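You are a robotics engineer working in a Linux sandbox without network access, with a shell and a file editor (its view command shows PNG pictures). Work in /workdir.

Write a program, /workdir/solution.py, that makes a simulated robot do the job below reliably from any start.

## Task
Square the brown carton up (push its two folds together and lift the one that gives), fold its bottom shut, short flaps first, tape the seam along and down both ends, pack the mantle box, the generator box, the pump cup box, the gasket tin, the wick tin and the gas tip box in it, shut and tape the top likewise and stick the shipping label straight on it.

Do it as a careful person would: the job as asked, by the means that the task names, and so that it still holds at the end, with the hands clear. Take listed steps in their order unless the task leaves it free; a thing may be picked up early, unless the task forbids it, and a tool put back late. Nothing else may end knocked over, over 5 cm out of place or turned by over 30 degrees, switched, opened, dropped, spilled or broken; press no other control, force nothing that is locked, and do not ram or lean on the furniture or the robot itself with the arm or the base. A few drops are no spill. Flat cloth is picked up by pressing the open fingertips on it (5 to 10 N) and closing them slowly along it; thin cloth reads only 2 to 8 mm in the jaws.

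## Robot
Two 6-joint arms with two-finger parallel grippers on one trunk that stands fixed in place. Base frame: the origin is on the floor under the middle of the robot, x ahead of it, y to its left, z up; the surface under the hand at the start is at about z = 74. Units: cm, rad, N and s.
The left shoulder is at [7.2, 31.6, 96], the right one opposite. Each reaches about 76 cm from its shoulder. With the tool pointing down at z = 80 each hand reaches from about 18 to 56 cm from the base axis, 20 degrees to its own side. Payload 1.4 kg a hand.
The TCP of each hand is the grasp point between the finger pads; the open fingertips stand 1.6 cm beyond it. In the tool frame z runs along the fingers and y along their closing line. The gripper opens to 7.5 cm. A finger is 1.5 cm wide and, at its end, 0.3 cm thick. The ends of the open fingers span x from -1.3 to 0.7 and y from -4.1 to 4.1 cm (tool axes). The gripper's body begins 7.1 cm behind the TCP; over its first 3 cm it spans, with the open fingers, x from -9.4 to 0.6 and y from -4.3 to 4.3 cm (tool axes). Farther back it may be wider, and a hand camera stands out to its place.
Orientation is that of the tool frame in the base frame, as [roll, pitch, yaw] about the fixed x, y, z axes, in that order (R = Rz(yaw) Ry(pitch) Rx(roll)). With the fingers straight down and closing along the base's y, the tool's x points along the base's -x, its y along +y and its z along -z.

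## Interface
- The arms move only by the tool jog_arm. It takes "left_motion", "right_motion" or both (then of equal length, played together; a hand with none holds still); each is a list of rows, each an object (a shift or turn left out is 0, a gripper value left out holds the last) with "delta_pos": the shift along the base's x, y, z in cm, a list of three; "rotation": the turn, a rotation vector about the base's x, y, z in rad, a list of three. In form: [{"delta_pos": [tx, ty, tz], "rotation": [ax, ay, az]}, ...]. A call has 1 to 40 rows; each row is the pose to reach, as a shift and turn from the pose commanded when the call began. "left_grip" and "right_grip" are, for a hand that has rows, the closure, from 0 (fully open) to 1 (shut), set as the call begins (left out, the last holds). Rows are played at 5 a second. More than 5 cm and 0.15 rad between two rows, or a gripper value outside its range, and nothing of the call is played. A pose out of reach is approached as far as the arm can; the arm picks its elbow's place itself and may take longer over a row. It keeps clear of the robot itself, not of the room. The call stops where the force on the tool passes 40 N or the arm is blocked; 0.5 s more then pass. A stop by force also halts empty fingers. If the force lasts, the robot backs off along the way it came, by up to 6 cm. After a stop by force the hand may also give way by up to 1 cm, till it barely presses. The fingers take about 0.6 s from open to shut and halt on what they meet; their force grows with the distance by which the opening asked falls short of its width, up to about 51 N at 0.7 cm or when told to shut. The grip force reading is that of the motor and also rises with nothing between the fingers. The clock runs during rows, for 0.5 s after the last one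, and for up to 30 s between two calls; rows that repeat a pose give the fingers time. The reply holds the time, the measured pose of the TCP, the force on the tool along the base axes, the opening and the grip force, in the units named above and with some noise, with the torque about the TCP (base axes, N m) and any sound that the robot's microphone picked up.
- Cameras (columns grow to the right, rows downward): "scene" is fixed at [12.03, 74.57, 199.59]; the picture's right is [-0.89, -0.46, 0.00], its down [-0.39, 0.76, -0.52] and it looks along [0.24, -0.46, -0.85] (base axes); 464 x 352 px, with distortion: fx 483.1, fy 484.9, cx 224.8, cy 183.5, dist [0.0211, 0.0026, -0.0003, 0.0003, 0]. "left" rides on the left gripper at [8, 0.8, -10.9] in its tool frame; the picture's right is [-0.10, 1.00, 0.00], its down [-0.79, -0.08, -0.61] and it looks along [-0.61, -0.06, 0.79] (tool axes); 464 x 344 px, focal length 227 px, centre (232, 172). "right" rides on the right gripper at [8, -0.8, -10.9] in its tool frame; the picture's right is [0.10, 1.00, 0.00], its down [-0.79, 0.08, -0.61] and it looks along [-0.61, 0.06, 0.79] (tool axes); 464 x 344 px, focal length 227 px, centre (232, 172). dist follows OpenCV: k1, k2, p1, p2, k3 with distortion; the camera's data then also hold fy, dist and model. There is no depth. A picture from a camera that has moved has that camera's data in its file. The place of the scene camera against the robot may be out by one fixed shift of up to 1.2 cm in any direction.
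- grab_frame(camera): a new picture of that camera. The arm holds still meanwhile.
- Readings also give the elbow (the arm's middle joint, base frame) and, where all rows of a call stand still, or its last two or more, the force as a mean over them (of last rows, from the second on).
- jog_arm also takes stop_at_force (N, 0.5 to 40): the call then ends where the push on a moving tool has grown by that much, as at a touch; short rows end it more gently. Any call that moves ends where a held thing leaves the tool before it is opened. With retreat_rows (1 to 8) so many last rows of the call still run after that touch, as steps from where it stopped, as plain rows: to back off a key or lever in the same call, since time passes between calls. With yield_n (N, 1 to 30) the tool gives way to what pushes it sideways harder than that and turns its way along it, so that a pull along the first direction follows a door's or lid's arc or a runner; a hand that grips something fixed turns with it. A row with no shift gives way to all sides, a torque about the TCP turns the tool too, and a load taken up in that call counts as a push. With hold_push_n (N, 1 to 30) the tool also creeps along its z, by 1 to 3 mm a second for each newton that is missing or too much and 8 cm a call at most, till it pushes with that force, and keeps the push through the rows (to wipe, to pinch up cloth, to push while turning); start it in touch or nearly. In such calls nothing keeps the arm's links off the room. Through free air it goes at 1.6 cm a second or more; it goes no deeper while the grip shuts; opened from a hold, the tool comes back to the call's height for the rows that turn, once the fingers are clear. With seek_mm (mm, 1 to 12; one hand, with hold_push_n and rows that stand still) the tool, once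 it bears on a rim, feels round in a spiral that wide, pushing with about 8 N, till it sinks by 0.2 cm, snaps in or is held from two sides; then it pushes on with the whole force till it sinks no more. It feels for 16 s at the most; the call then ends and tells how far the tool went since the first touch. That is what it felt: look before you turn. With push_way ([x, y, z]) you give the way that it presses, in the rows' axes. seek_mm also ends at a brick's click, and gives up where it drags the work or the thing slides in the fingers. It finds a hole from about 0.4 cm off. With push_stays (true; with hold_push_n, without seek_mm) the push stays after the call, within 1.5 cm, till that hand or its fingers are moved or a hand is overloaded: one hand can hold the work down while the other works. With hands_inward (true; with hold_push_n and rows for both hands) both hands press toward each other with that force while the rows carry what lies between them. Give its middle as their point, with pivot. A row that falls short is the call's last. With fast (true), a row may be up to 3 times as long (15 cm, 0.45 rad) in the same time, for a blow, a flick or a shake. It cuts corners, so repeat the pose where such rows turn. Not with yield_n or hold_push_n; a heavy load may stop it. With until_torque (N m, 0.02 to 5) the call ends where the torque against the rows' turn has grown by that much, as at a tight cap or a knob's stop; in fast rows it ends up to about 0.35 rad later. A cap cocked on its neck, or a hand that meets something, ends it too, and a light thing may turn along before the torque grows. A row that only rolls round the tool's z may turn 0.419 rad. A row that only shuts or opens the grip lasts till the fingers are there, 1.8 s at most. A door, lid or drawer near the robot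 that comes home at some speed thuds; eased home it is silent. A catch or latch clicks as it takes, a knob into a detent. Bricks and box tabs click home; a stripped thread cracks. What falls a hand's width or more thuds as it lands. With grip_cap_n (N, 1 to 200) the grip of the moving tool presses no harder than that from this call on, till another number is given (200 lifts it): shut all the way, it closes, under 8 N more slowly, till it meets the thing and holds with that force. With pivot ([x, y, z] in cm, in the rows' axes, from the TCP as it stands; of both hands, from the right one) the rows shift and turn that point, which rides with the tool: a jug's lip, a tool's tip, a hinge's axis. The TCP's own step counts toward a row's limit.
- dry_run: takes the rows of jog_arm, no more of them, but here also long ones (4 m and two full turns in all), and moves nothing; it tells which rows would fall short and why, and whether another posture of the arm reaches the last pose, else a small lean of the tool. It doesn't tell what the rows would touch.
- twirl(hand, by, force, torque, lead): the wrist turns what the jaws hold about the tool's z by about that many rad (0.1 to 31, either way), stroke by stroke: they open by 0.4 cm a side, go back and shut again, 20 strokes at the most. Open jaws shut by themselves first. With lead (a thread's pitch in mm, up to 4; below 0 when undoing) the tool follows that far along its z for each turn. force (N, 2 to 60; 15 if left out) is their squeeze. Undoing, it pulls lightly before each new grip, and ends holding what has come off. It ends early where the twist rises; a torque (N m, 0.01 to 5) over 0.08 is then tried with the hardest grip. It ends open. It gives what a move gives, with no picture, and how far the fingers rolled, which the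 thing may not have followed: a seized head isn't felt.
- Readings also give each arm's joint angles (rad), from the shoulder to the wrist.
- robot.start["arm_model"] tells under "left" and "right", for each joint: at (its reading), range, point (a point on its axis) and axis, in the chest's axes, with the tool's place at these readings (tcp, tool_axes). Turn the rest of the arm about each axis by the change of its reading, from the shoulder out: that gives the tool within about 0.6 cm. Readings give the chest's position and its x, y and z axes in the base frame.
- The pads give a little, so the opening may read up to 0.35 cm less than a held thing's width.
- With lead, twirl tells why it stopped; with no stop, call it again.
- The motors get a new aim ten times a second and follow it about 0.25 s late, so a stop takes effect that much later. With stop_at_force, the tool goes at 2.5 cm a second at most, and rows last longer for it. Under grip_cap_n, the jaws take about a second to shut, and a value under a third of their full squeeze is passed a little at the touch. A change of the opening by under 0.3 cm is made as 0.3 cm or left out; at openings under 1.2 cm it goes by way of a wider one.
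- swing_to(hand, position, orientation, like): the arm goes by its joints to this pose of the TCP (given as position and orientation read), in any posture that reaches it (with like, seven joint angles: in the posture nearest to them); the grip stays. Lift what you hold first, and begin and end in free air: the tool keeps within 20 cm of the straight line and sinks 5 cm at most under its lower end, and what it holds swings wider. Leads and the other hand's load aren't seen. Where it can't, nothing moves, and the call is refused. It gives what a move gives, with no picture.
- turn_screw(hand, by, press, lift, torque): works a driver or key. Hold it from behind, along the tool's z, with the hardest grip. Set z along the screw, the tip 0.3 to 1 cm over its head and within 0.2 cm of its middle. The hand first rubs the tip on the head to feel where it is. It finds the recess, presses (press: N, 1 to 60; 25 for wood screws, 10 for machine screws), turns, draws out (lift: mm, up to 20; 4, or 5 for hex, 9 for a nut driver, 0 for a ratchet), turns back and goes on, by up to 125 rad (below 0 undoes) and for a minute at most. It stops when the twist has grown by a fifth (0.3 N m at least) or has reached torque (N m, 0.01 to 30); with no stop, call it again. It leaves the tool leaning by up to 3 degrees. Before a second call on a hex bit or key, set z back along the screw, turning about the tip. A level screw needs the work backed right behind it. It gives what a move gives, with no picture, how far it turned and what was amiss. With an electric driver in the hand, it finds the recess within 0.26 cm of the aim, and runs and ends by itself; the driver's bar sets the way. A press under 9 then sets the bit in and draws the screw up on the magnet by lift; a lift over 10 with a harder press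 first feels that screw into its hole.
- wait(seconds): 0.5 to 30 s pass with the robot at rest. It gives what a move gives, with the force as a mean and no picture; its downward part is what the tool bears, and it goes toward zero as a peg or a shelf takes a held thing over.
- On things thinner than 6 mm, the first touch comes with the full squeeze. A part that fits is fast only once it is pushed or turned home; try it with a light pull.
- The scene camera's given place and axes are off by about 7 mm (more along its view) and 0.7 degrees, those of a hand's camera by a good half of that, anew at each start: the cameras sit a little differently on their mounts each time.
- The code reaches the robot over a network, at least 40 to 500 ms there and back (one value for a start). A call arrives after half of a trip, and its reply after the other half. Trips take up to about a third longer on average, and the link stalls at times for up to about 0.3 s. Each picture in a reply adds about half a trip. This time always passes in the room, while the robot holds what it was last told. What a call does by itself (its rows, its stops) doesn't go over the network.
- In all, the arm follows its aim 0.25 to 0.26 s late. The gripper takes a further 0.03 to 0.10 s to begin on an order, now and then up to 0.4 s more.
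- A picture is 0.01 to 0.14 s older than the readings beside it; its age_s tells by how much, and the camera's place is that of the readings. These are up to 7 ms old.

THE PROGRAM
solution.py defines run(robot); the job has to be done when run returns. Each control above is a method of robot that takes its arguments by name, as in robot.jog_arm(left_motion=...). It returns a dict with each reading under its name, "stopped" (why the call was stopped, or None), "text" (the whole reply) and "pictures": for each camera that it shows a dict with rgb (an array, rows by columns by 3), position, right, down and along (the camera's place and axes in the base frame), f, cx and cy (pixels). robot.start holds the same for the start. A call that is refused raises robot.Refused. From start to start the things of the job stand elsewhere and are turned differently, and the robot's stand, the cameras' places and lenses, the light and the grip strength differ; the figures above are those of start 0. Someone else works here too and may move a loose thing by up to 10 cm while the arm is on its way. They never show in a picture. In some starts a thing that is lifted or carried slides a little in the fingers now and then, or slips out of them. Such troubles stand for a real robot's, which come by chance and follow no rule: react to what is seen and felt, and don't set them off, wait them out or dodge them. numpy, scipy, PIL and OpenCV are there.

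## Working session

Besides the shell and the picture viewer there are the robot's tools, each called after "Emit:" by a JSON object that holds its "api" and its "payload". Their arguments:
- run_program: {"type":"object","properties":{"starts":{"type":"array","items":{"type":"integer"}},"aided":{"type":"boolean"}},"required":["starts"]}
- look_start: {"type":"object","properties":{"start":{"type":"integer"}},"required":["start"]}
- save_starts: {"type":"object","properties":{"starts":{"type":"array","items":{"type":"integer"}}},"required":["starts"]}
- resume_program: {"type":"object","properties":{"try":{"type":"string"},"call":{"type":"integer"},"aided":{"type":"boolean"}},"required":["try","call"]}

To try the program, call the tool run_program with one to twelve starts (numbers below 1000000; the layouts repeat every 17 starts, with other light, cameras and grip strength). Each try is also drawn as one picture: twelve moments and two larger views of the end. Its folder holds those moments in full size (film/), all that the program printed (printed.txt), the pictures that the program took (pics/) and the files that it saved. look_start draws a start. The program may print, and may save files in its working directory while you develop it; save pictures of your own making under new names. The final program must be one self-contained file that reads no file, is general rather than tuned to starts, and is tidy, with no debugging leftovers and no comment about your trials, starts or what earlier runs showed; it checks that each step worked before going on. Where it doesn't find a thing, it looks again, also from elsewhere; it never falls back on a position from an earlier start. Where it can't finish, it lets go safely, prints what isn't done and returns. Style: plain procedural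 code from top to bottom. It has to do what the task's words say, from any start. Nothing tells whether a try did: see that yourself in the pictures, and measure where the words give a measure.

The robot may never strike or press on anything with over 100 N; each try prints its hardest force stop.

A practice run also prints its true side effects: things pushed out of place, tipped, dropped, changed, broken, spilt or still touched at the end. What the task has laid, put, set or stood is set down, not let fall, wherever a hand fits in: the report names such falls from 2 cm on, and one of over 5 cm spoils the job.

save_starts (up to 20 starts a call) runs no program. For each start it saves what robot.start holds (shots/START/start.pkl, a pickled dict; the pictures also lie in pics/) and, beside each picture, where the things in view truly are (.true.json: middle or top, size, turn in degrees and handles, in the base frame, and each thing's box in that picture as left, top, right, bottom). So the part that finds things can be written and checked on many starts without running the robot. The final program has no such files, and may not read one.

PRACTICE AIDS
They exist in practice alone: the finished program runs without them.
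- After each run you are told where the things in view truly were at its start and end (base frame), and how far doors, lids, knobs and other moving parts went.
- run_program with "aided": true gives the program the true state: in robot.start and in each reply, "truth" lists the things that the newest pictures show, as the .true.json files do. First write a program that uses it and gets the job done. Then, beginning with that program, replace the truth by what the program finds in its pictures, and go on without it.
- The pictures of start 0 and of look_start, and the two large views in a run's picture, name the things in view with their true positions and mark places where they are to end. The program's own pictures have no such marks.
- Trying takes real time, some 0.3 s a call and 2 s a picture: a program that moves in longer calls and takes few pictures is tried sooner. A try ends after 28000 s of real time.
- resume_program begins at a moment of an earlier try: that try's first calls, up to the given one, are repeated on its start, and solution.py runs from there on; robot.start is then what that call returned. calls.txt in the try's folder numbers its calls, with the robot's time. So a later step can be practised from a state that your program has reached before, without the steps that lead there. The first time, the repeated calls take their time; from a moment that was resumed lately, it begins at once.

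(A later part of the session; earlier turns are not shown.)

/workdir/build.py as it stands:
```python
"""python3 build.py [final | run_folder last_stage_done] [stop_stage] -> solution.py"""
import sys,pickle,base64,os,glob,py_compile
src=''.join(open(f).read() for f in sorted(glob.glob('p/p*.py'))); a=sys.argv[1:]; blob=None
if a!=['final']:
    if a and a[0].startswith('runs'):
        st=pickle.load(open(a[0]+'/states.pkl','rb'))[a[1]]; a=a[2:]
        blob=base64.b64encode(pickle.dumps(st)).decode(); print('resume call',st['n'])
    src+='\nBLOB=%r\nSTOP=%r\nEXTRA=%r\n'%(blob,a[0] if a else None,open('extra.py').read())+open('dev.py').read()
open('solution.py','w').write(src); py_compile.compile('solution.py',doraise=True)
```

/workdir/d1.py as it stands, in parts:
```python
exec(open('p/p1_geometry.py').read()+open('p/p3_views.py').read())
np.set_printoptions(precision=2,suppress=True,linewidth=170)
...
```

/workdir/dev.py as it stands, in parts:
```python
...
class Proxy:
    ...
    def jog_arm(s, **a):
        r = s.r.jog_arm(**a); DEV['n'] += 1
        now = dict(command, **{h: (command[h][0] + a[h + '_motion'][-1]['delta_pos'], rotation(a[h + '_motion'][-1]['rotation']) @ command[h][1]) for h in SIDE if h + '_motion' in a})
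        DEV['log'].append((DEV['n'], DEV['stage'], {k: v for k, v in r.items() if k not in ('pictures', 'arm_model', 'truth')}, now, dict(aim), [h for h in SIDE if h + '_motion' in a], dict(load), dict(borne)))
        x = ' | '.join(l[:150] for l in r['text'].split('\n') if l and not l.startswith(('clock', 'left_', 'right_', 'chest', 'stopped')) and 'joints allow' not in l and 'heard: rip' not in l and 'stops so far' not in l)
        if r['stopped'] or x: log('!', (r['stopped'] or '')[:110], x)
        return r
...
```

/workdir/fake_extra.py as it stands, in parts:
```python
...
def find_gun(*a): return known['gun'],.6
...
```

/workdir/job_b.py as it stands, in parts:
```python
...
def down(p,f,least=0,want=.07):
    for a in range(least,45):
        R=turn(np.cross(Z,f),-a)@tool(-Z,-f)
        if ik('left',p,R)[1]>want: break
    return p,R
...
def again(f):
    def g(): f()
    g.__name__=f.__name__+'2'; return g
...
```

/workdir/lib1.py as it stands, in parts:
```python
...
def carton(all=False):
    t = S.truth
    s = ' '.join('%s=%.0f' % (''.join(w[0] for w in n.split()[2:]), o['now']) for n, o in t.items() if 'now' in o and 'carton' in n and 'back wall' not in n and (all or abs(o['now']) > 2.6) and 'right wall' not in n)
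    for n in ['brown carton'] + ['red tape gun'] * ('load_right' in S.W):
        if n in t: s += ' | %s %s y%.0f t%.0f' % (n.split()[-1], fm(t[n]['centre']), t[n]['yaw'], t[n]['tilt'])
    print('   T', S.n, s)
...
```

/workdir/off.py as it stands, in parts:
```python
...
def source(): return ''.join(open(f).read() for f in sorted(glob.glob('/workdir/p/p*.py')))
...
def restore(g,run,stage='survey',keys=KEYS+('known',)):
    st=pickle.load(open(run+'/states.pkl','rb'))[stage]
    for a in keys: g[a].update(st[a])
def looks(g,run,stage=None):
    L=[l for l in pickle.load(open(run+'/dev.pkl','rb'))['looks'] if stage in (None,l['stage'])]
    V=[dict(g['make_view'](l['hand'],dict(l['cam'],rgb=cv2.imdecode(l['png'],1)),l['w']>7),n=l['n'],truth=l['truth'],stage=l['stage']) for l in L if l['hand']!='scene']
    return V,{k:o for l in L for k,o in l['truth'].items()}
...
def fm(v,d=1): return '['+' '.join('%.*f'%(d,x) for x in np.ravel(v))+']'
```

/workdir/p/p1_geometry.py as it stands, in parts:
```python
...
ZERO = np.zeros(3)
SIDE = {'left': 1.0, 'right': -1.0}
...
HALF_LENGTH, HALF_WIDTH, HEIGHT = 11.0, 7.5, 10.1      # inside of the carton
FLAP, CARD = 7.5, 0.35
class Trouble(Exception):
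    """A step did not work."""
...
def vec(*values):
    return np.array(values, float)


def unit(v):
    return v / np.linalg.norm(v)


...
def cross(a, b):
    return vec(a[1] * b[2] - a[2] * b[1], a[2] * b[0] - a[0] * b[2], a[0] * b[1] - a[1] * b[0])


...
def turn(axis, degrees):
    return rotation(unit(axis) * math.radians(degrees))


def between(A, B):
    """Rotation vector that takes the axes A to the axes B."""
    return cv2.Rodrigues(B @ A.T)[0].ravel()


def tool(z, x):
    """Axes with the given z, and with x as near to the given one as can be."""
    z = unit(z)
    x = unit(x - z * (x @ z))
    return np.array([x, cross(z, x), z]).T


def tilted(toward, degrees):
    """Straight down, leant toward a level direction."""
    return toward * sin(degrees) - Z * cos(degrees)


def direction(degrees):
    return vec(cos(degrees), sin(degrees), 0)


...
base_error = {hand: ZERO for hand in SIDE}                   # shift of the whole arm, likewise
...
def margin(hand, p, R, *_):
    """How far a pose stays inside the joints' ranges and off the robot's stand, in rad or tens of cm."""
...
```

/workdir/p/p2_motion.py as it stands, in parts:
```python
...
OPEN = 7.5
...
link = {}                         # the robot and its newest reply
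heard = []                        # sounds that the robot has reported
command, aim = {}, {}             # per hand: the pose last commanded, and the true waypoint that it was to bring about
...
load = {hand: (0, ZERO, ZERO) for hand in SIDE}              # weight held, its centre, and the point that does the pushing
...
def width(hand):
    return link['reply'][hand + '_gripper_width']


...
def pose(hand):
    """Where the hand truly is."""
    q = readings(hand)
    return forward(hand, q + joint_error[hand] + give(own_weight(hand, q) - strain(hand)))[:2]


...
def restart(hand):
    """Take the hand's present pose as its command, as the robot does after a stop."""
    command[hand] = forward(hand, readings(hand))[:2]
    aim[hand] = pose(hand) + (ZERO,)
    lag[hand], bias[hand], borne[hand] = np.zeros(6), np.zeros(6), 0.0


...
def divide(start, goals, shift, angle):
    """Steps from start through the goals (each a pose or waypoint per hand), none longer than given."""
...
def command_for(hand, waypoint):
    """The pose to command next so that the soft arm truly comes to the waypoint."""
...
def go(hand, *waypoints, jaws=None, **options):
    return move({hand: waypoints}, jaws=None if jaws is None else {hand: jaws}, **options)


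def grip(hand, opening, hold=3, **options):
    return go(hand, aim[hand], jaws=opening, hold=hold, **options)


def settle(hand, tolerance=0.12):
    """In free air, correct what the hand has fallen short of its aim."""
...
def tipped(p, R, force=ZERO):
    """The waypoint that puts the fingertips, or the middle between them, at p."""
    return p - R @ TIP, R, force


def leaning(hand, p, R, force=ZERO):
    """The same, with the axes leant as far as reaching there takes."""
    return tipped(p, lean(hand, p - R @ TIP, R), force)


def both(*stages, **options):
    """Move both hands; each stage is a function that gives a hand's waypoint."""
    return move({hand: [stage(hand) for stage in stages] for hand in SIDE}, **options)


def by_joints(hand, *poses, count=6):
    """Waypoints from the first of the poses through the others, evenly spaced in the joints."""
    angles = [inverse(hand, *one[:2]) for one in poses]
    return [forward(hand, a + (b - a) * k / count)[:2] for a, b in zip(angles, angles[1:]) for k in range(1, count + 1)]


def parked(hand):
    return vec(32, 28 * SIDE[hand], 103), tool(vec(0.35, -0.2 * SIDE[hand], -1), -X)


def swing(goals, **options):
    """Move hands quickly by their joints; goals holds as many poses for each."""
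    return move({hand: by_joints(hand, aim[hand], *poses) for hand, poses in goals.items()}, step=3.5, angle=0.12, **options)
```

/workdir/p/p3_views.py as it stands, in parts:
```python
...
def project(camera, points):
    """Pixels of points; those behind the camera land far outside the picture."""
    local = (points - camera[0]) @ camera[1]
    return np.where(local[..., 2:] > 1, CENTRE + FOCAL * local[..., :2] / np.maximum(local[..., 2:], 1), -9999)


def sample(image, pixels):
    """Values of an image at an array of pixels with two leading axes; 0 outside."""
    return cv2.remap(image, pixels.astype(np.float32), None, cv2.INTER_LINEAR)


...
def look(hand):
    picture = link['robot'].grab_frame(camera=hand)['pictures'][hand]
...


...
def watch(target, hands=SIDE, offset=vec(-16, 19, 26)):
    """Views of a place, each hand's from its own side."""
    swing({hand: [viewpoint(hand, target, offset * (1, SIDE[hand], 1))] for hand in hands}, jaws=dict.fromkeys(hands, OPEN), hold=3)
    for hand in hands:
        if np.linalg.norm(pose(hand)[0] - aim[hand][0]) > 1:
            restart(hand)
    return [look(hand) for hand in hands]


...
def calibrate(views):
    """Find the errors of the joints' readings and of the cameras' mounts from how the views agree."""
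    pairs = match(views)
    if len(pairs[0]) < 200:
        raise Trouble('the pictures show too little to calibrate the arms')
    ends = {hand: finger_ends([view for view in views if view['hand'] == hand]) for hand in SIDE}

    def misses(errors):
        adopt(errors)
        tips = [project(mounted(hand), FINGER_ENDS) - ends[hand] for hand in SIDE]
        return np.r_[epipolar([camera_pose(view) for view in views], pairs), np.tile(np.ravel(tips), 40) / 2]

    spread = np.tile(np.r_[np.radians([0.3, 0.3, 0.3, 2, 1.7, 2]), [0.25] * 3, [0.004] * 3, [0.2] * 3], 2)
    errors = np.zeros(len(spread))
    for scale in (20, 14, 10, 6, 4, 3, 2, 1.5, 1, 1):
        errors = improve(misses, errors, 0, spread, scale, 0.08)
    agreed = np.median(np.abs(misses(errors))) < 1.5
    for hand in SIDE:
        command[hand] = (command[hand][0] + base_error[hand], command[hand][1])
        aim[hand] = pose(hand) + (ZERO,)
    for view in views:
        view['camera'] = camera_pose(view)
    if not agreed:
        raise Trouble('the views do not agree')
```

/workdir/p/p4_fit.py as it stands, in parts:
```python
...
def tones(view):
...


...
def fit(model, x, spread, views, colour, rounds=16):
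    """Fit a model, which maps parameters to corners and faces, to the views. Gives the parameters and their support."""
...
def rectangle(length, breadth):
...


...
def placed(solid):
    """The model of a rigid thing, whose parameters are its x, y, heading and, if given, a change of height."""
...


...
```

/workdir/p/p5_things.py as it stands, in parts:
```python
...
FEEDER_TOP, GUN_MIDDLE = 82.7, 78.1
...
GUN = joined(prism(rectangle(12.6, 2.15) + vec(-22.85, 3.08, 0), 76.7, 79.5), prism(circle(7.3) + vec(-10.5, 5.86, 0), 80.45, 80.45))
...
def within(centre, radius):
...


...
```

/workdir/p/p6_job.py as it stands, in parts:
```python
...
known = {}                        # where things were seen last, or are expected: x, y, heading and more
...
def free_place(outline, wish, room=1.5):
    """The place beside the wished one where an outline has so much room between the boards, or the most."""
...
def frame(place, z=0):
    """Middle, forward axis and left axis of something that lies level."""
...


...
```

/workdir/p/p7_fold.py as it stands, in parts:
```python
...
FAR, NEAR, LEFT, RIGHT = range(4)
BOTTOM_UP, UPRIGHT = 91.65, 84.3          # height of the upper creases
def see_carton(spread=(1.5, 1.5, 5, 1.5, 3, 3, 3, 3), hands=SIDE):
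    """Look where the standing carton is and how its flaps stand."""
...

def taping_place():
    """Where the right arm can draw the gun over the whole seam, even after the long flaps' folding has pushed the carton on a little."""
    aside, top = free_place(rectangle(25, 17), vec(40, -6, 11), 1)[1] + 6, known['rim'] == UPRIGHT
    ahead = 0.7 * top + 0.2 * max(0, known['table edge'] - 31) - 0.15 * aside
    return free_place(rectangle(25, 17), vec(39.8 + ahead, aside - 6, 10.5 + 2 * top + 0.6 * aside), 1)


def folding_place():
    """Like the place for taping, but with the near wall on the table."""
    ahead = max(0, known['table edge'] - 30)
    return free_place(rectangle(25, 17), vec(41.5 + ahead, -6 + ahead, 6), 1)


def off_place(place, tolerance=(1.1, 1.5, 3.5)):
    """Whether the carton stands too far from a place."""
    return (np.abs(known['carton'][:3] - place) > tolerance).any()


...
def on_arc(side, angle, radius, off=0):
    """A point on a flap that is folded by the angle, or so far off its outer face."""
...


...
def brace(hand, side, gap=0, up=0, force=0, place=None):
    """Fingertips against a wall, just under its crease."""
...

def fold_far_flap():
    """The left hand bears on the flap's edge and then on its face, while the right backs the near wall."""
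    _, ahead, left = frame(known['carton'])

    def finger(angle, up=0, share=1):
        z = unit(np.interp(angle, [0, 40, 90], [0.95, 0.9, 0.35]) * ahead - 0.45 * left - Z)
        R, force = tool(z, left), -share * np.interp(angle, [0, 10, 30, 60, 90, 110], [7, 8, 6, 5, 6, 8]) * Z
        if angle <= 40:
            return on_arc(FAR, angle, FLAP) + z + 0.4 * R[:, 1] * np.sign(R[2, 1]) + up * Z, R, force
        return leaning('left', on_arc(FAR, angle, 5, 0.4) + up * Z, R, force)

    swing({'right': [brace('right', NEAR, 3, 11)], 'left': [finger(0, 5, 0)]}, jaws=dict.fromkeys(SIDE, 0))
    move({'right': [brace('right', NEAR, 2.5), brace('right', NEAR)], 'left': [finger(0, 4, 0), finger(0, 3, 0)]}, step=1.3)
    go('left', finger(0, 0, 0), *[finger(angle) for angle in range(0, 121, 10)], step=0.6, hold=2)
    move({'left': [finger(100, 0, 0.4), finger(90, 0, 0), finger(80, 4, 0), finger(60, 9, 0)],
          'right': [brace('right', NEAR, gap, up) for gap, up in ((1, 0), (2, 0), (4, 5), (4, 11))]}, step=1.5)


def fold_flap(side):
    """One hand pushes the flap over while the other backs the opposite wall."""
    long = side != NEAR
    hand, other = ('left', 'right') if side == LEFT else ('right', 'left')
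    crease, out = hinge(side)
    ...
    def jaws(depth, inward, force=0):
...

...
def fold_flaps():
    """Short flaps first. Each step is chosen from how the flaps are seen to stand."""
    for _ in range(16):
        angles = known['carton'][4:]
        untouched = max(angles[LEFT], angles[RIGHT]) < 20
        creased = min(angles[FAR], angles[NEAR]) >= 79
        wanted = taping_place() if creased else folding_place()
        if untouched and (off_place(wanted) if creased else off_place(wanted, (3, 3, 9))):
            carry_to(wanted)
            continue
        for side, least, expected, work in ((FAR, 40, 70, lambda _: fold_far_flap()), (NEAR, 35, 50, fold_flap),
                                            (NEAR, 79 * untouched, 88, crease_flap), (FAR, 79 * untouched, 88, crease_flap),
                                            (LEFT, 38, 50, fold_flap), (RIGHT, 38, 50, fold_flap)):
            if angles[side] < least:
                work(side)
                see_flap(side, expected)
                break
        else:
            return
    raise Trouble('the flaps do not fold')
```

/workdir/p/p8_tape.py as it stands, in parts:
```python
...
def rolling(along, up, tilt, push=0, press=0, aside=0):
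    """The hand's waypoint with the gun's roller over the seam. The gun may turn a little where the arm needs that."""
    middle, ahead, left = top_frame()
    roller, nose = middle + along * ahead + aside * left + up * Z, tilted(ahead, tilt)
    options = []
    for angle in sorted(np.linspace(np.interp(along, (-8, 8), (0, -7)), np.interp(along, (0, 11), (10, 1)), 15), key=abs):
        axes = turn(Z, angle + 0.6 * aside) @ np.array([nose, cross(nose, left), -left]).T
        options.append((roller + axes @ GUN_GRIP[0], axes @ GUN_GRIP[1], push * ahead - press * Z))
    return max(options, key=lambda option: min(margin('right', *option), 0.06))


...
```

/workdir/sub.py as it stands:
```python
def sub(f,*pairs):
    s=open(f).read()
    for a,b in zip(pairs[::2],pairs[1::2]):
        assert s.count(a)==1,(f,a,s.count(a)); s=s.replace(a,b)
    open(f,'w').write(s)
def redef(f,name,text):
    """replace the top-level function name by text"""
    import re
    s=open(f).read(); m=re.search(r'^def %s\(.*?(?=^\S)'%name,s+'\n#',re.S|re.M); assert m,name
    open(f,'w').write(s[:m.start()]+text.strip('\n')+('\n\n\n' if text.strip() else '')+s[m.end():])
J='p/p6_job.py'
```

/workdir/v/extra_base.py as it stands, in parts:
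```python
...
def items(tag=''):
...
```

View /workdir/t0.png

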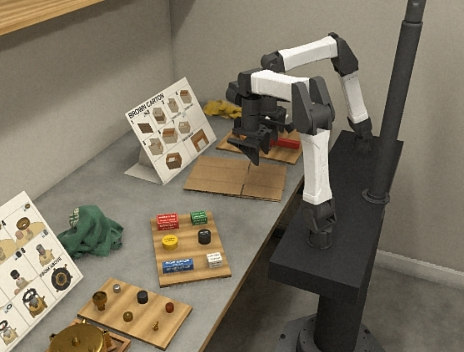

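```bash
cd /workdir; cat > extra.py <<'E'
def scan():
    h='right'; r=link['robot'].r
    go('left',(vec(25,45,105),tool(vec(.3,0,-1),-X)))
    go(h,(vec(44,-25,100),tool(-Z,-X)),hold=2)
    def j(*d):
        a=r.jog_arm(right_motion=[{'delta_pos':[x,0,0]} for x in d]); print(d,a['clock'],a['right_position'],a['right_orientation'],[l[:200] for l in a['text'].split('\n') if 'reach' in l or 'command' in l])
    j(0,0); j(4,8,12,16,12,8); j(0,0); j(-4,-4,-4); j(-4,-4,-4)
    for k in range(2):
        a=r.swing_to(hand=h,position=[40,-25,100],orientation=[math.pi,0,math.pi],like=link['reply']['right_joint angles']); print(a['clock'],a['right_position'],a['right_orientation'],a['text'][-200:])
        j(0,0); j(2,2,2); j(-2,-2,-2)
STEPS=[scan]
E
python3 build.py; cp v/extra_base.py extra.py
```

```text
(no output)
```

Emit:
{"api": "run_program", "payload": {"starts": [8], "aided": true}}

```text
start 8: the program ran to its end; ended at 21 s after 15 calls; force stops 0; side effects: none; picture: runs/131_start8/film.png
truly, at the start (base frame, cm): brown carton middle [37.0, 4.8, 74.2], turned -90.0 degrees; mantle box middle [28.3, 40.1, 76.7], turned 70.0 degrees; brown carton inside top [32.5, 4.8, 81.8], turned -90.0 degrees; generator box middle [48.8, 33.7, 76.4], turned 70.0 degrees; pump cup box middle [31.6, 50.0, 76.6], turned 74.0 degrees; gasket tin middle [38.1, 36.3, 76.4], turned 69.0 degrees; wick tin middle [41.6, 46.7, 76.8], turned 74.0 degrees; gas tip box middle [52.3, 44.2, 76.5], turned 74.0 degrees; shipping label middle [41.0, -46.5, 82.7], turned -90.0 degrees; brown carton front bottom flap middle [28.1, 4.8, 74.2], turned to 0.0 degrees (shut 90.0, open 0.0); brown carton left bottom flap middle [28.5, 8.3, 74.8], turned to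 0.0 degrees (shut 90.0, open 0.0); brown carton back bottom flap middle [28.1, -10.2, 75.1], turned to 0.0 degrees (shut 90.0, open 0.0); brown carton left wall middle [37.0, 8.3, 74.8], turned to 2.0 degrees (shut 90.0, open 0.0); brown carton back wall middle [37.0, -10.2, 75.1], turned to 178.0 degrees (shut 90.0, open 0.0); brown carton front top flap middle [45.9, 4.8, 74.2], turned to 0.0 degrees (shut 90.0, open 0.0); brown carton left top flap middle [45.5, 8.3, 74.8], turned to 0.0 degrees (shut 90.0, open 0.0)
truly, at the end (base frame, cm): brown carton middle [37.0, 4.8, 74.2], turned -90.0 degrees; mantle box middle [28.3, 40.1, 76.7], turned 70.0 degrees; brown carton inside top [32.5, 4.8, 81.8], turned -90.0 degrees; generator box middle [48.8, 33.7, 76.4], turned 70.0 degrees; pump cup box middle [31.6, 50.0, 76.6], turned 74.0 degrees; gasket tin middle [38.1, 36.3, 76.4], turned 69.0 degrees; wick tin middle [41.6, 46.7, 76.8], turned 74.0 degrees; gas tip box middle [52.3, 44.2, 76.5], turned 74.0 degrees; shipping label middle [41.0, -46.5, 82.7], turned -90.0 degrees; red tape gun middle [40.4, -31.0, 78.1], turned 0.0 degrees; packing tool board middle [41.5, -38.0, 74.6], turned -90.0 degrees; brown carton back wall middle [37.0, -10.2, 75.1], turned to 178.0 degrees (shut 90.0, open 0.0); brown carton back top flap middle [45.9, -10.2, 75.1], turned to 0.0 degrees (shut 90.0, open 0.0); label feeder middle [43.6, -46.5, 78.9], turned -90.0 degrees; brown carton back bottom flap middle [28.1, -10.2, 75.1], turned to 0.0 degrees (shut 90.0, open 0.0); order board middle [40.3, 41.3, 74.6], turned 72.0 degrees
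truly, parts that move: brown carton front bottom flap turns from 90 (shut) to 0 (open) degrees: 0 at the start, 0 to 0 on the way, 0 at the end; brown carton left bottom flap turns from 90 (shut) to 0 (open) degrees: 0 at the start, 0 to 0 on the way, 0 at the end; brown carton back bottom flap turns from 90 (shut) to 0 (open) degrees: 0 at the start, 0 to 0 on the way, 0 at the end; brown carton left wall turns from 90 (shut) to 0 (open) degrees: 2 at the start, 2 to 2 on the way, 2 at the end; brown carton back wall turns from 90 (shut) to 0 (open) degrees: 178 at the start, 178 to 178 on the way, 178 at the end; brown carton front top flap turns from 90 (shut) to 0 (open) degrees: 0 at the start, 0 to 0 on the way, 0 at the end; brown carton left top flap turns from 90 (shut) to 0 (open) degrees: 0 at the start, 0 to 0 on the way, 0 at the end; brown carton back top flap turns from 90 (shut) to 0 (open) degrees: 0 at the start, 0 to 0 on the way, 0 at the end
(0, 0) 6.9 [46.69, -24.9, 100.33] [3.133, 0.126, 3.14] []
(4, 8, 12, 16, 12, 8) 7.9 [46.98, -24.9, 100.35] [3.131, 0.133, 3.14] ['right hand out of reach, approached as far as the arm can: row 1 (row 1: joint 4 at its end (1 is at the shoulder); short by 3.9 cm and 0.0 rad)']
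(0, 0) 9.1 [46.98, -24.9, 100.34] [3.131, 0.131, 3.14] []
(-4, -4, -4) 10.4 [43.04, -25.13, 99.72] [3.135, 0.105, -3.14] []
(-4, -4, -4) 11.8 [38.88, -25.04, 99.67] [3.133, 0.11, -3.136] []
12.9 [39.86, -24.95, 100.19] [-3.138, 0.004, -3.136] right_joint angles: [0.133, 0.459, 0.0, 1.169, 1.51, 1.574, 0.127]
right_elbow: [19.58, -28.2, 119.71]
chest position: [0.0, 0.0, 95.99]
chest axes: [[1.0, 0.0, 0.0], [0.0, 1.0, 0.0], [0.0, 0.0, 1.0]]
(0, 0) 14.1 [39.9, -24.99, 100.2] [-3.14, 0.005, -3.138] []
(2, 2, 2) 15.1 [41.18, -24.9, 100.1] [-3.14, 0.011, -3.14] ['right hand out of reach, approached as far as the arm can: row 1 (row 1: joint 4 at its end (1 is at the shoulder); short by 0.7 cm and 0.0 rad)']
(-2, -2, -2) 16.4 [39.33, -25.0, 99.52] [-3.138, -0.01, -3.137] []
17.5 [39.89, -25.06, 100.28] [3.142, 0.01, -3.14] ight_joint angles: [0.129, 0.454, 0.0, 1.171, 1.506, 1.573, 0.127]
right_elbow: [19.52, -28.2, 119.69]
chest position: [0.0, 0.0, 95.99]
chest axes: [[1.0, 0.0, 0.0], [0.0, 1.0, 0.0], [0.0, 0.0, 1.0]]
(0, 0) 18.8 [39.91, -25.03, 100.26] [3.142, 0.01, -3.14] []
(2, 2, 2) 19.8 [41.33, -24.86, 100.02] [-3.14, 0.007, -3.14] ['right hand out of reach, approached as far as the arm can: row 1 (row 1: joint 4 at its end (1 is at the shoulder); short by 0.6 cm and 0.0 rad)']
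(-2, -2, -2) 21.2 [39.42, -25.02, 99.4] [-3.138, -0.016, -3.138] []
DONE 2 5.7
```

```bash
cd /workdir
python3 - <<'E'
from sub import *
redef('p/p2_motion.py','move','''def realign(hand):
    """After rows that fell short, make the robot's command the one on record again."""
    p, R = command[hand]
    angles = [math.atan2(R[2, 1], R[2, 2]), -math.asin(R[2, 0]), math.atan2(R[1, 0], R[0, 0])]
    try:
        link['reply'] = link['robot'].swing_to(hand=hand, position=(p - base_error[hand]).tolist(), orientation=angles,
                                               like=list(link['reply'][hand + '_joint angles']))
    except link['robot'].Refused:
        restart(hand)


def play(poses, jaws, options):
    """Have the robot go through the poses. Tells whether it got to their end, or nearly."""
    hands, missed = list(poses[0]), 0
    while poses and missed < 2.5:
        call = dict(options, **{hand + '_grip': float(1 - opening / OPEN) for hand, opening in jaws.items()})
        for hand in hands:
            p, R = command[hand]
            call[hand + '_motion'] = [{'delta_pos': (one[hand][0] - p).tolist(), 'rotation': between(R, one[hand][1]).tolist()}
                                      for one in poses[:40]]
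        reply = link['reply'] = link['robot'].jog_arm(**call)
        heard.extend(re.findall(r'\\w+', reply['text'].partition('heard:')[2].partition('\\n')[0]))
        if reply['stopped']:
            for hand in SIDE:
                restart(hand)
            return False
        short = re.search(r'row (\\d+): .*short by ([\\d.]+) cm', reply['text'])
        played = int(short[1]) if short else min(len(poses), 40)
        missed += 0.2 + float(short[2]) if short else 0
        command.update(poses[played - 1])
        poses = poses[played:]
    for hand in hands if missed else ():
        if missed >= 2.5:
            restart(hand)
        realign(hand)
    return missed < 2.5


def move(paths, step=2.6, angle=0.08, jaws=None, hold=0, **options):
    """Take one hand or both through as many waypoints each. Tells whether they got through without a stop."""
    goals = [{hand: (*w, ZERO)[:3] for hand, w in zip(paths, ways)} for ways in zip(*paths.values())]
    steps = divide(aim, goals, step, angle)
    if min(margin(hand, *w) for one in steps for hand, w in one.items()) < -0.15:
        raise Trouble('a pose is out of reach')
    poses = [{hand: command_for(hand, w) for hand, w in one.items()} for one in steps + steps[-1:] * hold]
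    return play(divide(command, poses, 4.8, 0.145), jaws or {}, options)
''')
sub('p/p3_views.py','''    for hand in hands:
        if np.linalg.norm(pose(hand)[0] - aim[hand][0]) > 1:
            restart(hand)
''','',
'''    errors = np.zeros(len(spread))
''','''    errors, before = np.zeros(len(spread)), dict(base_error)
''',"command[hand][0] + base_error[hand], command","command[hand][0] + base_error[hand] - before[hand], command")
redef('p/p7_fold.py','fold_far_flap','''def fold_far_flap():
    """The left hand bears on the flap's edge and then on its face, while the right backs the near wall."""
    _, ahead, left = frame(known['carton'])

    def pull(angle):
        return np.interp(angle, [30, 50, 70, 90], [0, 2.4, 1.6, 0])

    def finger(angle, up=0, share=1):
        z = unit(np.interp(angle, [0, 40, 90], [0.95, 0.9, 0.35]) * ahead - 0.45 * left - Z)
        R, force = tool(z, left), -share * (np.interp(angle, [0, 10, 30, 60, 90, 110], [7, 8, 6, 4.5, 5.5, 7]) * Z + pull(angle) * ahead)
        if angle <= 40:
            return on_arc(FAR, angle, FLAP) + z + 0.4 * R[:, 1] * np.sign(R[2, 1]) + up * Z, R, force
        return leaning('left', on_arc(FAR, angle, np.interp(angle, [80, 120], [5.7, 5]), 0.4) + up * Z, R, force)

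    swing({'right': [brace('right', NEAR, 3, 11)], 'left': [finger(0, 5, 0)]}, jaws=dict.fromkeys(SIDE, 0))
    move({'right': [brace('right', NEAR, 2.5), brace('right', NEAR)], 'left': [finger(0, 4, 0), finger(0, 3, 0)]}, step=1.3)
    angles = range(0, 121, 10)
    move({'left': [finger(0, 0, 0)] + [finger(angle) for angle in angles],
          'right': [brace('right', NEAR, force=0.8 * pull(angle)) for angle in (0, *angles)]}, step=0.6, hold=2)
    move({'left': [finger(100, 0, 0.4), finger(90, 0, 0), finger(80, 4, 0), finger(60, 9, 0)],
          'right': [brace('right', NEAR, gap, up) for gap, up in ((1, 0), (2, 0), (4, 5), (4, 11))]}, step=1.5)
''')
E
cat > t.py <<'E'
from off import *
import sys
src=source().replace("np.interp(along, (-8, 8), (0, -7))","np.interp(along, (-8, 8), (-6, -7))").replace(", 15), key=abs",", 17), key=abs")
exec(src); g=globals()
for k,v in pickle.load(open('v/cal_%s.pkl'%sys.argv[1],'rb')).items(): g[k].update(v)
def room(x,y,a):
    known['carton']=np.r_[x,y,a,0,90,90,90,90.]; d=-5.6 if known['rim']==UPRIGHT else -7
    P=[(13.9,-5.4,5),(12.7,-5.4,5),(12.7,-3.5,7),(9,1.1,15),(-2.5,1.1,44),(-13.2,0,49),(-13.8,-2.6,49),(-12.55,-2.9,49),(-12.55,d,49),(-12.55,d,28),(-16,d,22)]
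    m=[margin('right',*rolling(*p)) for p in P]; i=np.argmin(m); return m[i],i
for rim in (BOTTOM_UP,UPRIGHT):
  known['rim']=rim
  for y in (-6,-1):
    print('rim',rim,'y',y)
    for x in range(39,47,2):
        print(x,*['%2d:%4.0f%s'%(a,100*r[0],'abcdefghijklmnopq'[r[1]]) for a in range(3,22,3) for r in [room(x,y,a)]])
E
python3 t.py 8 > v/a.txt & python3 t.py 10 > v/b.txt; wait; paste v/a.txt v/b.txt
```

```text
rim 91.65 y -6	rim 91.65 y -6
39  3:  -1i  6:   3i  9:   6f 12:   6a 15:   6a 18:   7b 21: -22a	39  3:   1i  6:   3i  9:   6g 12:   6g 15:   6d 18: -30a 21: -73a
41  3:   1i  6:   5i  9:   6g 12:   6c 15:   6c 18: -30a 21: -72a	41  3:   2i  6:   5i  9:   6g 12:   5a 15: -37a 18: -80a 21:-125a
43  3:   3i  6:   6f  9:   6h 12:   5a 15: -36a 18: -80a 21:-124a	43  3:   1a  6:  -0a  9:  -5a 12: -44a 15: -86a 18:-132a 21:-179a
45  3:   4a  6:   3a  9:  -1a 12: -43a 15: -86a 18:-131a 21:-178a	45  3: -11a  6: -14a  9: -52a 12: -93a 15:-138a 18:-186a 21:-235a
rim 91.65 y -1	rim 91.65 y -1
39  3: -23k  6:  -9k  9:   1i 12:   3i 15:   6f 18:   6h 21:   3a	39  3: -21k  6:  -7k  9:   3i 12:   2a 15:  -1a 18: -13a 21: -53a
41  3: -17k  6:  -1k  9:   3i 12:   5a 15:   4a 18:  -8a 21: -48a	41  3: -16k  6:  -6a  9:  -8a 12:  -9a 15: -22a 18: -62a 21:-104a
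43  3: -11k  6:   0a  9:  -3a 12:  -5a 15: -17a 18: -56a 21:-100a	43  3: -14a  6: -15a  9: -17a 12: -33a 15: -71a 18:-112a 21:-157a
45  3:  -9a  6: -11a  9: -12a 12: -27a 15: -65a 18:-107a 21:-153a	45  3: -23a  6: -25a  9: -45a 12: -81a 15:-121a 18:-165a 21:-212a
rim 84.3 y -6	rim 84.3 y -6
39  3: -19i  6:  -6i  9:   1i 12:   1i 15:  -1i 18:  -2i 21: -16i	39  3: -10g  6:  -1i  9:   5i 12:   6i 15:   5i 18:   4i 21: -29a
41  3: -10i  6:   1i  9:   4i 12:   3i 15:   2i 18:   1i 21: -27a	41  3:  -2g  6:   2g  9:   6g 12:   6b 15:   5a 18: -37a 21: -81a
43  3:  -1i  6:   4i  9:   6f 12:   6g 15:   6i 18: -35a 21: -79a	43  3:   1g  6:   5g  9:   6a 12:   0a 15: -44a 18: -89a 21:-135a
45  3:   2g  6:   6i  9:   6i 12:   3a 15: -42a 18: -87a 21:-133a	45  3:   0a  6:  -1a  9: -12a 12: -52a 15: -96a 18:-142a 21:-191a
rim 84.3 y -1	rim 84.3 y -1
39  3: -23k  6: -12g  9:  -8g 12:   0i 15:   5i 18:   6f 21:   6h	39  3: -21k  6:  -7k  9:   0g 12:   2g 15:   6h 18:   6i 21: -12a
41  3: -17k  6:  -6g  9:  -0g 12:   3g 15:   6h 18:   6h 21:  -5a	41  3: -16k  6:  -1b  9:   2g 12:   2a 15:  -0a 18: -21a 21: -62a
43  3: -11k  6:   0g  9:   2g 12:   5g 15:   4a 18: -14a 21: -56a	43  3: -10k  6:  -7a  9:  -8a 12:  -9a 15: -31a 18: -71a 21:-115a
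45  3:  -6k  6:   0a  9:  -3a 12:  -4a 15: -24a 18: -65a 21:-109a	45  3: -15a  6: -15a  9: -18a 12: -43a 15: -81a 18:-124a 21:-170a
```

```bash
cd /workdir; cat > t.py <<'E'
from off import *
import sys
exec(source()); g=globals()
for run in ['127_start%d'%s for s in (0,2,3,5,8,9)]+['125_start12','125_start4']:
    run='runs/'+run; st=pickle.load(open(run+'/states.pkl','rb')); restore(g,run); V,_=looks(g,run)
    for stage in ('put_gun','put_gun2'):
        if stage not in st: continue
        k=st[stage]['known']; m,A,L=frame(k['carton'],k['rim']+CARD); o=[]
        spots=[m+a*A for a in (9,4.5,0,-4.5,-9)]+[m-11.35*A-d*Z for d in (1,2.5)]
        for view in [w for w in V if w['stage']==stage][-2:]:
            t=tones(view); c=t[...,0]-t[...,2]
            P=np.array(spots)[:,None]+np.array([-6,-5,-4.2,-1,0,1,4.2,5,6])[:,None]*L
            px=project(view['camera'],P); v=sample(c,px); ok=sample(view['free'],px).min(1)
            o.append(fm(100*(v[:,3:6].mean(1)-np.median(v[:,[0,1,2,6,7,8]],axis=1))*ok,0))
        print(run[5:],stage[7:],*o)
E
python3 t.py
```

```text
127_start0  [84 79 74 69 69 37 7] [80 75 68 65 61 29 0]
127_start0 2 [83 79 73 69 70 19 -13] [79 77 66 62 48 0 0]
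127_start2  [75 79 70 65 63 19 6] [50 76 65 57 60 51 0]
127_start2 2 [84 80 73 64 65 4 2] [78 71 57 56 35 0 0]
127_start3  [87 81 75 72 71 44 31] [83 81 74 69 67 0 0]
127_start3 2 [88 85 77 71 71 10 4] [81 81 74 68 60 0 0]
127_start5  [87 83 77 72 72 31 16] [81 82 77 71 70 59 0]
127_start5 2 [85 83 78 72 73 1 -4] [82 80 73 69 61 0 0]
127_start8  [87 85 78 74 73 53 41] [85 84 79 73 70 49 0]
127_start9  [-0 1 1 1 -1 15 9] [-1 -2 0 3 -2 -0 57]
125_start12 
125_start4 
```

```bash
cd /workdir; cat > p/p8_tape.py <<'E'


# ---------------------------------------------------------------- taping

GUN_GRIP = vec(-19.3, 3.08, -0.4), tool(tilted(X, 15), -X)           # the hand on the handle, from the roller, in the gun's axes
GUN_SAG = 0.8                     # by so much the upright gun hangs lower than it was gripped
HANDLE_WIDTH = 2.15

# Places of the roller: along the seam, above the top, the handle's tilt, and the force forward and down.
FAR_WALL = [(14, -5.4, 5, 0, 0), (12.7, -5.4, 5, 0, 0), (12.7, -5.4, 4, -6, 0)]
FIRST_TAB = [(12.7, -3.5, 7, -6, 0), (12.7, -1.3, 14, -6, 0)]
FAR_EDGE = [(12.7, -0.5, 15, -3, 0), (11.8, 1.2, 15, -1.5, 0), (9, 1.4, 15, 0, 0), (9, 1.1, 15, 0, 9)]
SEAM = [(3, 1.1, 28, -1, 9), (-2.5, 1.1, 44, -1, 9)]
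NEAR_EDGE = [(-11, 1.1, 47, -1, 7), (-11.3, 1.1, 49, 0, 0), (-13.3, 0, 50, 0, 0), (-13.9, -2.6, 50, 0, 0), (-12.55, -2.9, 50, 0, 0)]


def last_tab():
    """Down the near wall; raising the handle there brings the blade onto the tape."""
    low = -5.8 if known['rim'] == UPRIGHT else -7
    return [(-12.55, -2.9, 50, 6, 0), (-12.55, low, 50, 6, 0), (-12.55, low, 28, 6, 0), (-12.55, low, 28, 0, 0), (-16.5, low, 22, 0, 0)]


def top_frame(place=None):
    return frame(known['carton'] if place is None else place, known['rim'] + CARD)


def lying(place, up=0):
    """The hand's waypoint on the gun as that lies on its side."""
    axes = turn(Z, place[2])
    return frame(place, GUN_MIDDLE + up)[0] + axes @ (GUN_GRIP[0] + GUN_SAG * X), axes @ GUN_GRIP[1]


def rolling(along, up, tilt, push=0, press=0, aside=0, place=None):
    """The hand's waypoint with the gun's roller over the seam. The gun may turn a little where the arm needs that."""
    middle, ahead, left = top_frame(place)
    roller, nose = middle + along * ahead + aside * left + up * Z, tilted(ahead, tilt)
    options = []
    for angle in sorted(np.linspace(-6.5, np.interp(along, (0, 11), (10, 1)), 16), key=abs):
        axes = turn(Z, angle + 0.6 * aside) @ np.array([nose, cross(nose, left), -left]).T
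        waypoint = roller + axes @ GUN_GRIP[0], axes @ GUN_GRIP[1], push * ahead - press * Z
        options.append((margin('right', *waypoint), waypoint))
        if options[-1][0] > 0.06:
            break
    return max(options, key=lambda option: option[0])[1]


def taping_room(place):
    """The right arm's least margin in taping the carton at a place."""
    return min(margin('right', *rolling(*spot, place=place)) for spot in (FAR_WALL[0], NEAR_EDGE[3], *last_tab()[1::3]))


def taping_place():
    """The middle of the few places where the right arm can draw the gun over the whole seam."""
    key = 'taping place', known['rim']
    if key not in known:
        y = free_place(rectangle(25, 17), vec(42, -6, 11), 1)[1]
        places = np.array([[(x, y, angle) for angle in range(2, 21, 2)] for x in max(38, known['table edge'] + 4) + np.arange(9)])
        rooms = np.minimum(np.apply_along_axis(taping_room, 2, places), 0.06)
        worst = cv2.erode(rooms, np.ones((3, 3))) + cv2.blur(np.maximum(rooms, -0.05), (3, 5))
        known[key] = places[1:-1, 1:-1].reshape(-1, 3)[worst[1:-1, 1:-1].argmax()]
    return known[key]


def straddle(up, force=0, back=0, aside=0):
    """The left hand's fingertips on either side of the seam."""
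    middle, ahead, left = top_frame()
    way = unit(ahead - 0.25 * left)
    return tipped(middle - (0.5 + back) * ahead + aside * left + up * Z, tool(tilted(way, 38 + 1.5 * up), -way), -force * Z)


def dab(along, aside, up, force=0):
    """The left hand's fingertips on the shut carton."""
    middle, ahead, left = top_frame()
    return leaning('left', middle + along * ahead + aside * left + up * Z, tool(tilted(direction(-80), 35), -Z), -force * Z)


def see_gun():
    views = []
    for offset in (vec(-16, -6, 26), vec(-22, -14, 32), vec(-8, -14, 30)):
        middle, nose, _ = frame(known['gun'], GUN_MIDDLE)
        views += watch(middle - 16 * nose, ['right'], offset)
        place, score = find_gun(views, within(known['gun'], 14 + 6 * (len(views) - 1)))
        if score > 0.4:
            known['gun'] = place
            return
    raise Trouble('the tape gun is not to be seen')


def holds_gun():
    if abs(width('right') - HANDLE_WIDTH) > 0.4:
        load['right'] = (0, ZERO, ZERO)
    return load['right'][0] > 0


def take_gun():
    for _ in range(5):
        see_gun()
        p, R = lying(known['gun'])
        above = p - 3 * X + 9 * Z, turn(Y, -15) @ R
        swing({'right': [above], 'left': [parked('left')]}, hold=3)
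        place, score = fit(placed(GUN), known['gun'], [0.5, 0.5, 1.5], [look('right')], 'red')
        if score < 0.3 or np.abs(place - known['gun']).max() > 2:
            continue
        known.setdefault('gun home', known['gun'])
        go('right', (p - 3 * R[:, 2] + Z, R), jaws=6, step=1.5, grip_cap_n=200)
        go('right', (p, R), step=0.6, hold=2)
        grip('right', 0, hold=5)
        offset, axes = GUN_GRIP
        load['right'] = (5, (vec(-14, 4, 0) - offset) @ axes, -offset @ axes)
        if holds_gun() and go('right', (p + 3 * Z, R), (p + 11 * Z, R), step=0.8, hold=2) and holds_gun():
            return
        load['right'] = (0, ZERO, ZERO)
        grip('right', OPEN)
        go('right', above)
    raise Trouble('the tape gun cannot be picked up')


def above_gun(place):
    p, R = lying(place, 19)
    return p - 4 * X, turn(Y, -12) @ R


def put_gun():
    home = known['gun home']
    go('right', *by_joints('right', aim['right'], above_gun(home), lying(home, 8)), step=2.5, hold=2)
    settle('right')
    go('right', lying(home, 0.3), step=0.6)
    load['right'] = (0, ZERO, ZERO)
    go('right', lying(home), hold=8)
    grip('right', 5.3)
    p, R = lying(home)
    go('right', (p - 3 * R[:, 2] + Z, R), (p - 6 * R[:, 2] + 12 * Z, R))
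    known['gun'] = home


def hold_flaps():
    """Press both long flaps flat with the left hand, a fingertip on each."""
    for _ in range(4):
        swing({'left': [straddle(10)]}, jaws={'left': OPEN})
        go('left', straddle(5.5))
        go('left', straddle(3, 1), straddle(1.3, 6), step=0.5)
        go('left', straddle(1.3, 7), jaws=4.5, hold=3)
        if go('left', straddle(0, 13), hold=1) and (pose('left')[0] - aim['left'][0])[2] < 1:
            known['carton'][4:] = 90
            return
        go('left', straddle(1.3, 3), straddle(5.5), straddle(10), jaws=OPEN, step=0.8)
        see_carton(hands=['left'])
    raise Trouble('the long flaps do not lie flat')


def roll(places):
    """Lead the roller through the places; gives what was heard on the way."""
    heard.clear()
    if not go('right', *[rolling(*place) for place in places], step=0.5, angle=0.05, hold=2) and not holds_gun():
        raise Trouble('the tape gun slipped from the fingers')
    return set(heard)


def start_tape():
    """Roll up the far wall till the tape is heard to run. Where the roller meets the wall tells where the seam truly lies."""
    for _ in range(3):
        sounds = roll(FAR_WALL)
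        (p, R), (middle, ahead, _) = pose('right'), top_frame()
        known['carton'][:2] += np.clip((p + R @ load['right'][2] - middle) @ ahead - 13, -1.2, 1.2) * ahead[:2]
        if 'rip' in sounds | roll(FIRST_TAB):
            return
        roll([(12.7, -1.3, 14), (14.2, -1.5, 12)])
    raise Trouble('the tape does not take hold')


def lay_tape():
    """Tells whether the tape was heard to be cut at its end, and only there."""
    hold_flaps()
    route = [above_gun(known['gun']), rolling(16, 6.5, 55, aside=-19), rolling(15, 2.5, 28, aside=-10), rolling(15, -1.5, 16)]
    go('right', *by_joints('right', aim['right'], *route), step=2, hold=2)
    start_tape()
    sounds = roll(FAR_EDGE)
    go('left', straddle(0), straddle(2.4, 0, 2, 1), straddle(3.4, 0, 2, 12), dab(3, 17, 6), step=1.5)
    sounds |= roll(SEAM)
    go('left', dab(7.5, 2, 3), dab(7.5, 0.5, 1.5), jaws=0, step=2)
    go('left', dab(7.5, 0.5, 0), dab(7.5, 0.5, 0, 11), step=0.5)
    sounds |= roll(NEAR_EDGE)
    cut = any('snap' in roll(last_tab()[first:]) for first in (0, 2))
    go('left', dab(7.5, 0.5, 0), dab(7.5, 4, 4), dab(3, 22, 8), step=2)
    if not cut:
        raise Trouble('the tape is not cut')
    go('right', *by_joints('right', aim['right'], rolling(-15, 2.5, 30), rolling(-8, 5.5, 40), rolling(10, 7.5, 60, aside=-8)), step=2.5)
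    return 'snap' not in sounds


def tape_contrasts():
    """By how much the seam is warmer in colour than the card beside it, at spots on the top and on the near wall."""
    views = see_carton((1.5, 1, 4, 0.5, 0.1, 0.1, 2, 2))
    middle, ahead, left = top_frame()
    near_edge = middle - (HALF_LENGTH + CARD) * ahead
    views += watch(near_edge - 3 * Z, ['left'], vec(-15, 12, 17))
    spots = np.array([middle + along * ahead for along in (9, 4.5, 0, -4.5, -9)] + [near_edge - 2 * Z])
    contrasts = []
    for view in views:
        pixels = project(view['camera'], spots[:, None] + np.outer((-1, 0, 1, -6, -5, -4.2, 4.2, 5, 6), left))
        warmth = sample(tones(view) @ np.float32([1, 0, -1]), pixels)
        contrasts.append((warmth[:, :3].mean(1) - np.median(warmth[:, 3:], axis=1)) * sample(view['free'], pixels).min(1))
    return np.max(contrasts, axis=0)


def tape_seam():
    for _ in range(3):
        for _ in range(3):
            if taping_room(known['carton']) < 0:
                slide_to(taping_place())
        take_gun()
        whole = lay_tape()
        put_gun()
        if tape_contrasts().min() > 0.12 and whole:
            return
        known['carton'][4 + LEFT:] = 65
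        see_carton((1, 1, 3, 1, 1, 1, 18, 18))
    raise Trouble('the tape does not hold')
E
python3 - <<'E'
from sub import *
F='p/p7_fold.py'
redef(F,'taping_place','')
sub(F,'''    """Like the place for taping, but with the near wall on the table."""''','''    """Near where the carton will be taped, with its near wall on the table."""''',
'''def off_place(place, tolerance=(1.1, 1.5, 3.5)):''','''def off_place(place, tolerance):''',
'''        wanted = taping_place() if creased else folding_place()
        if untouched and (off_place(wanted) if creased else off_place(wanted, (3, 3, 9))):
''','''        wanted = taping_place() - (1.1, 0, 0.5) if creased else folding_place()      # the long flaps push it on a little
        if untouched and off_place(wanted, (1.2, 1.5, 3) if creased else (3, 3, 9)):
''',
'''def fold_far_flap():''','''def slide_to(place):
    """Clamp the long walls and slide the carton."""
    def clamp(where, gap=0, up=0, force=0):
        return lambda hand: brace(hand, LEFT if hand == 'left' else RIGHT, gap, up, force, where)

    start, goal = known['carton'], np.r_[place, known['carton'][3:]]
    swing({hand: [clamp(start, 2.5, 11)(hand)] for hand in SIDE}, jaws=dict.fromkeys(SIDE, 6))
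    both(clamp(start, 2.5), step=2)
    both(clamp(start), clamp(start, 0, 0, 4), clamp(goal, 0, 0, 4), clamp(goal), step=0.5, angle=0.03, hold=2)
    both(clamp(goal, 2.5), clamp(goal, 2.5, 11))
    known['carton'] = goal
    see_carton()


def fold_far_flap():''')
E
```

```text
(no output)
```

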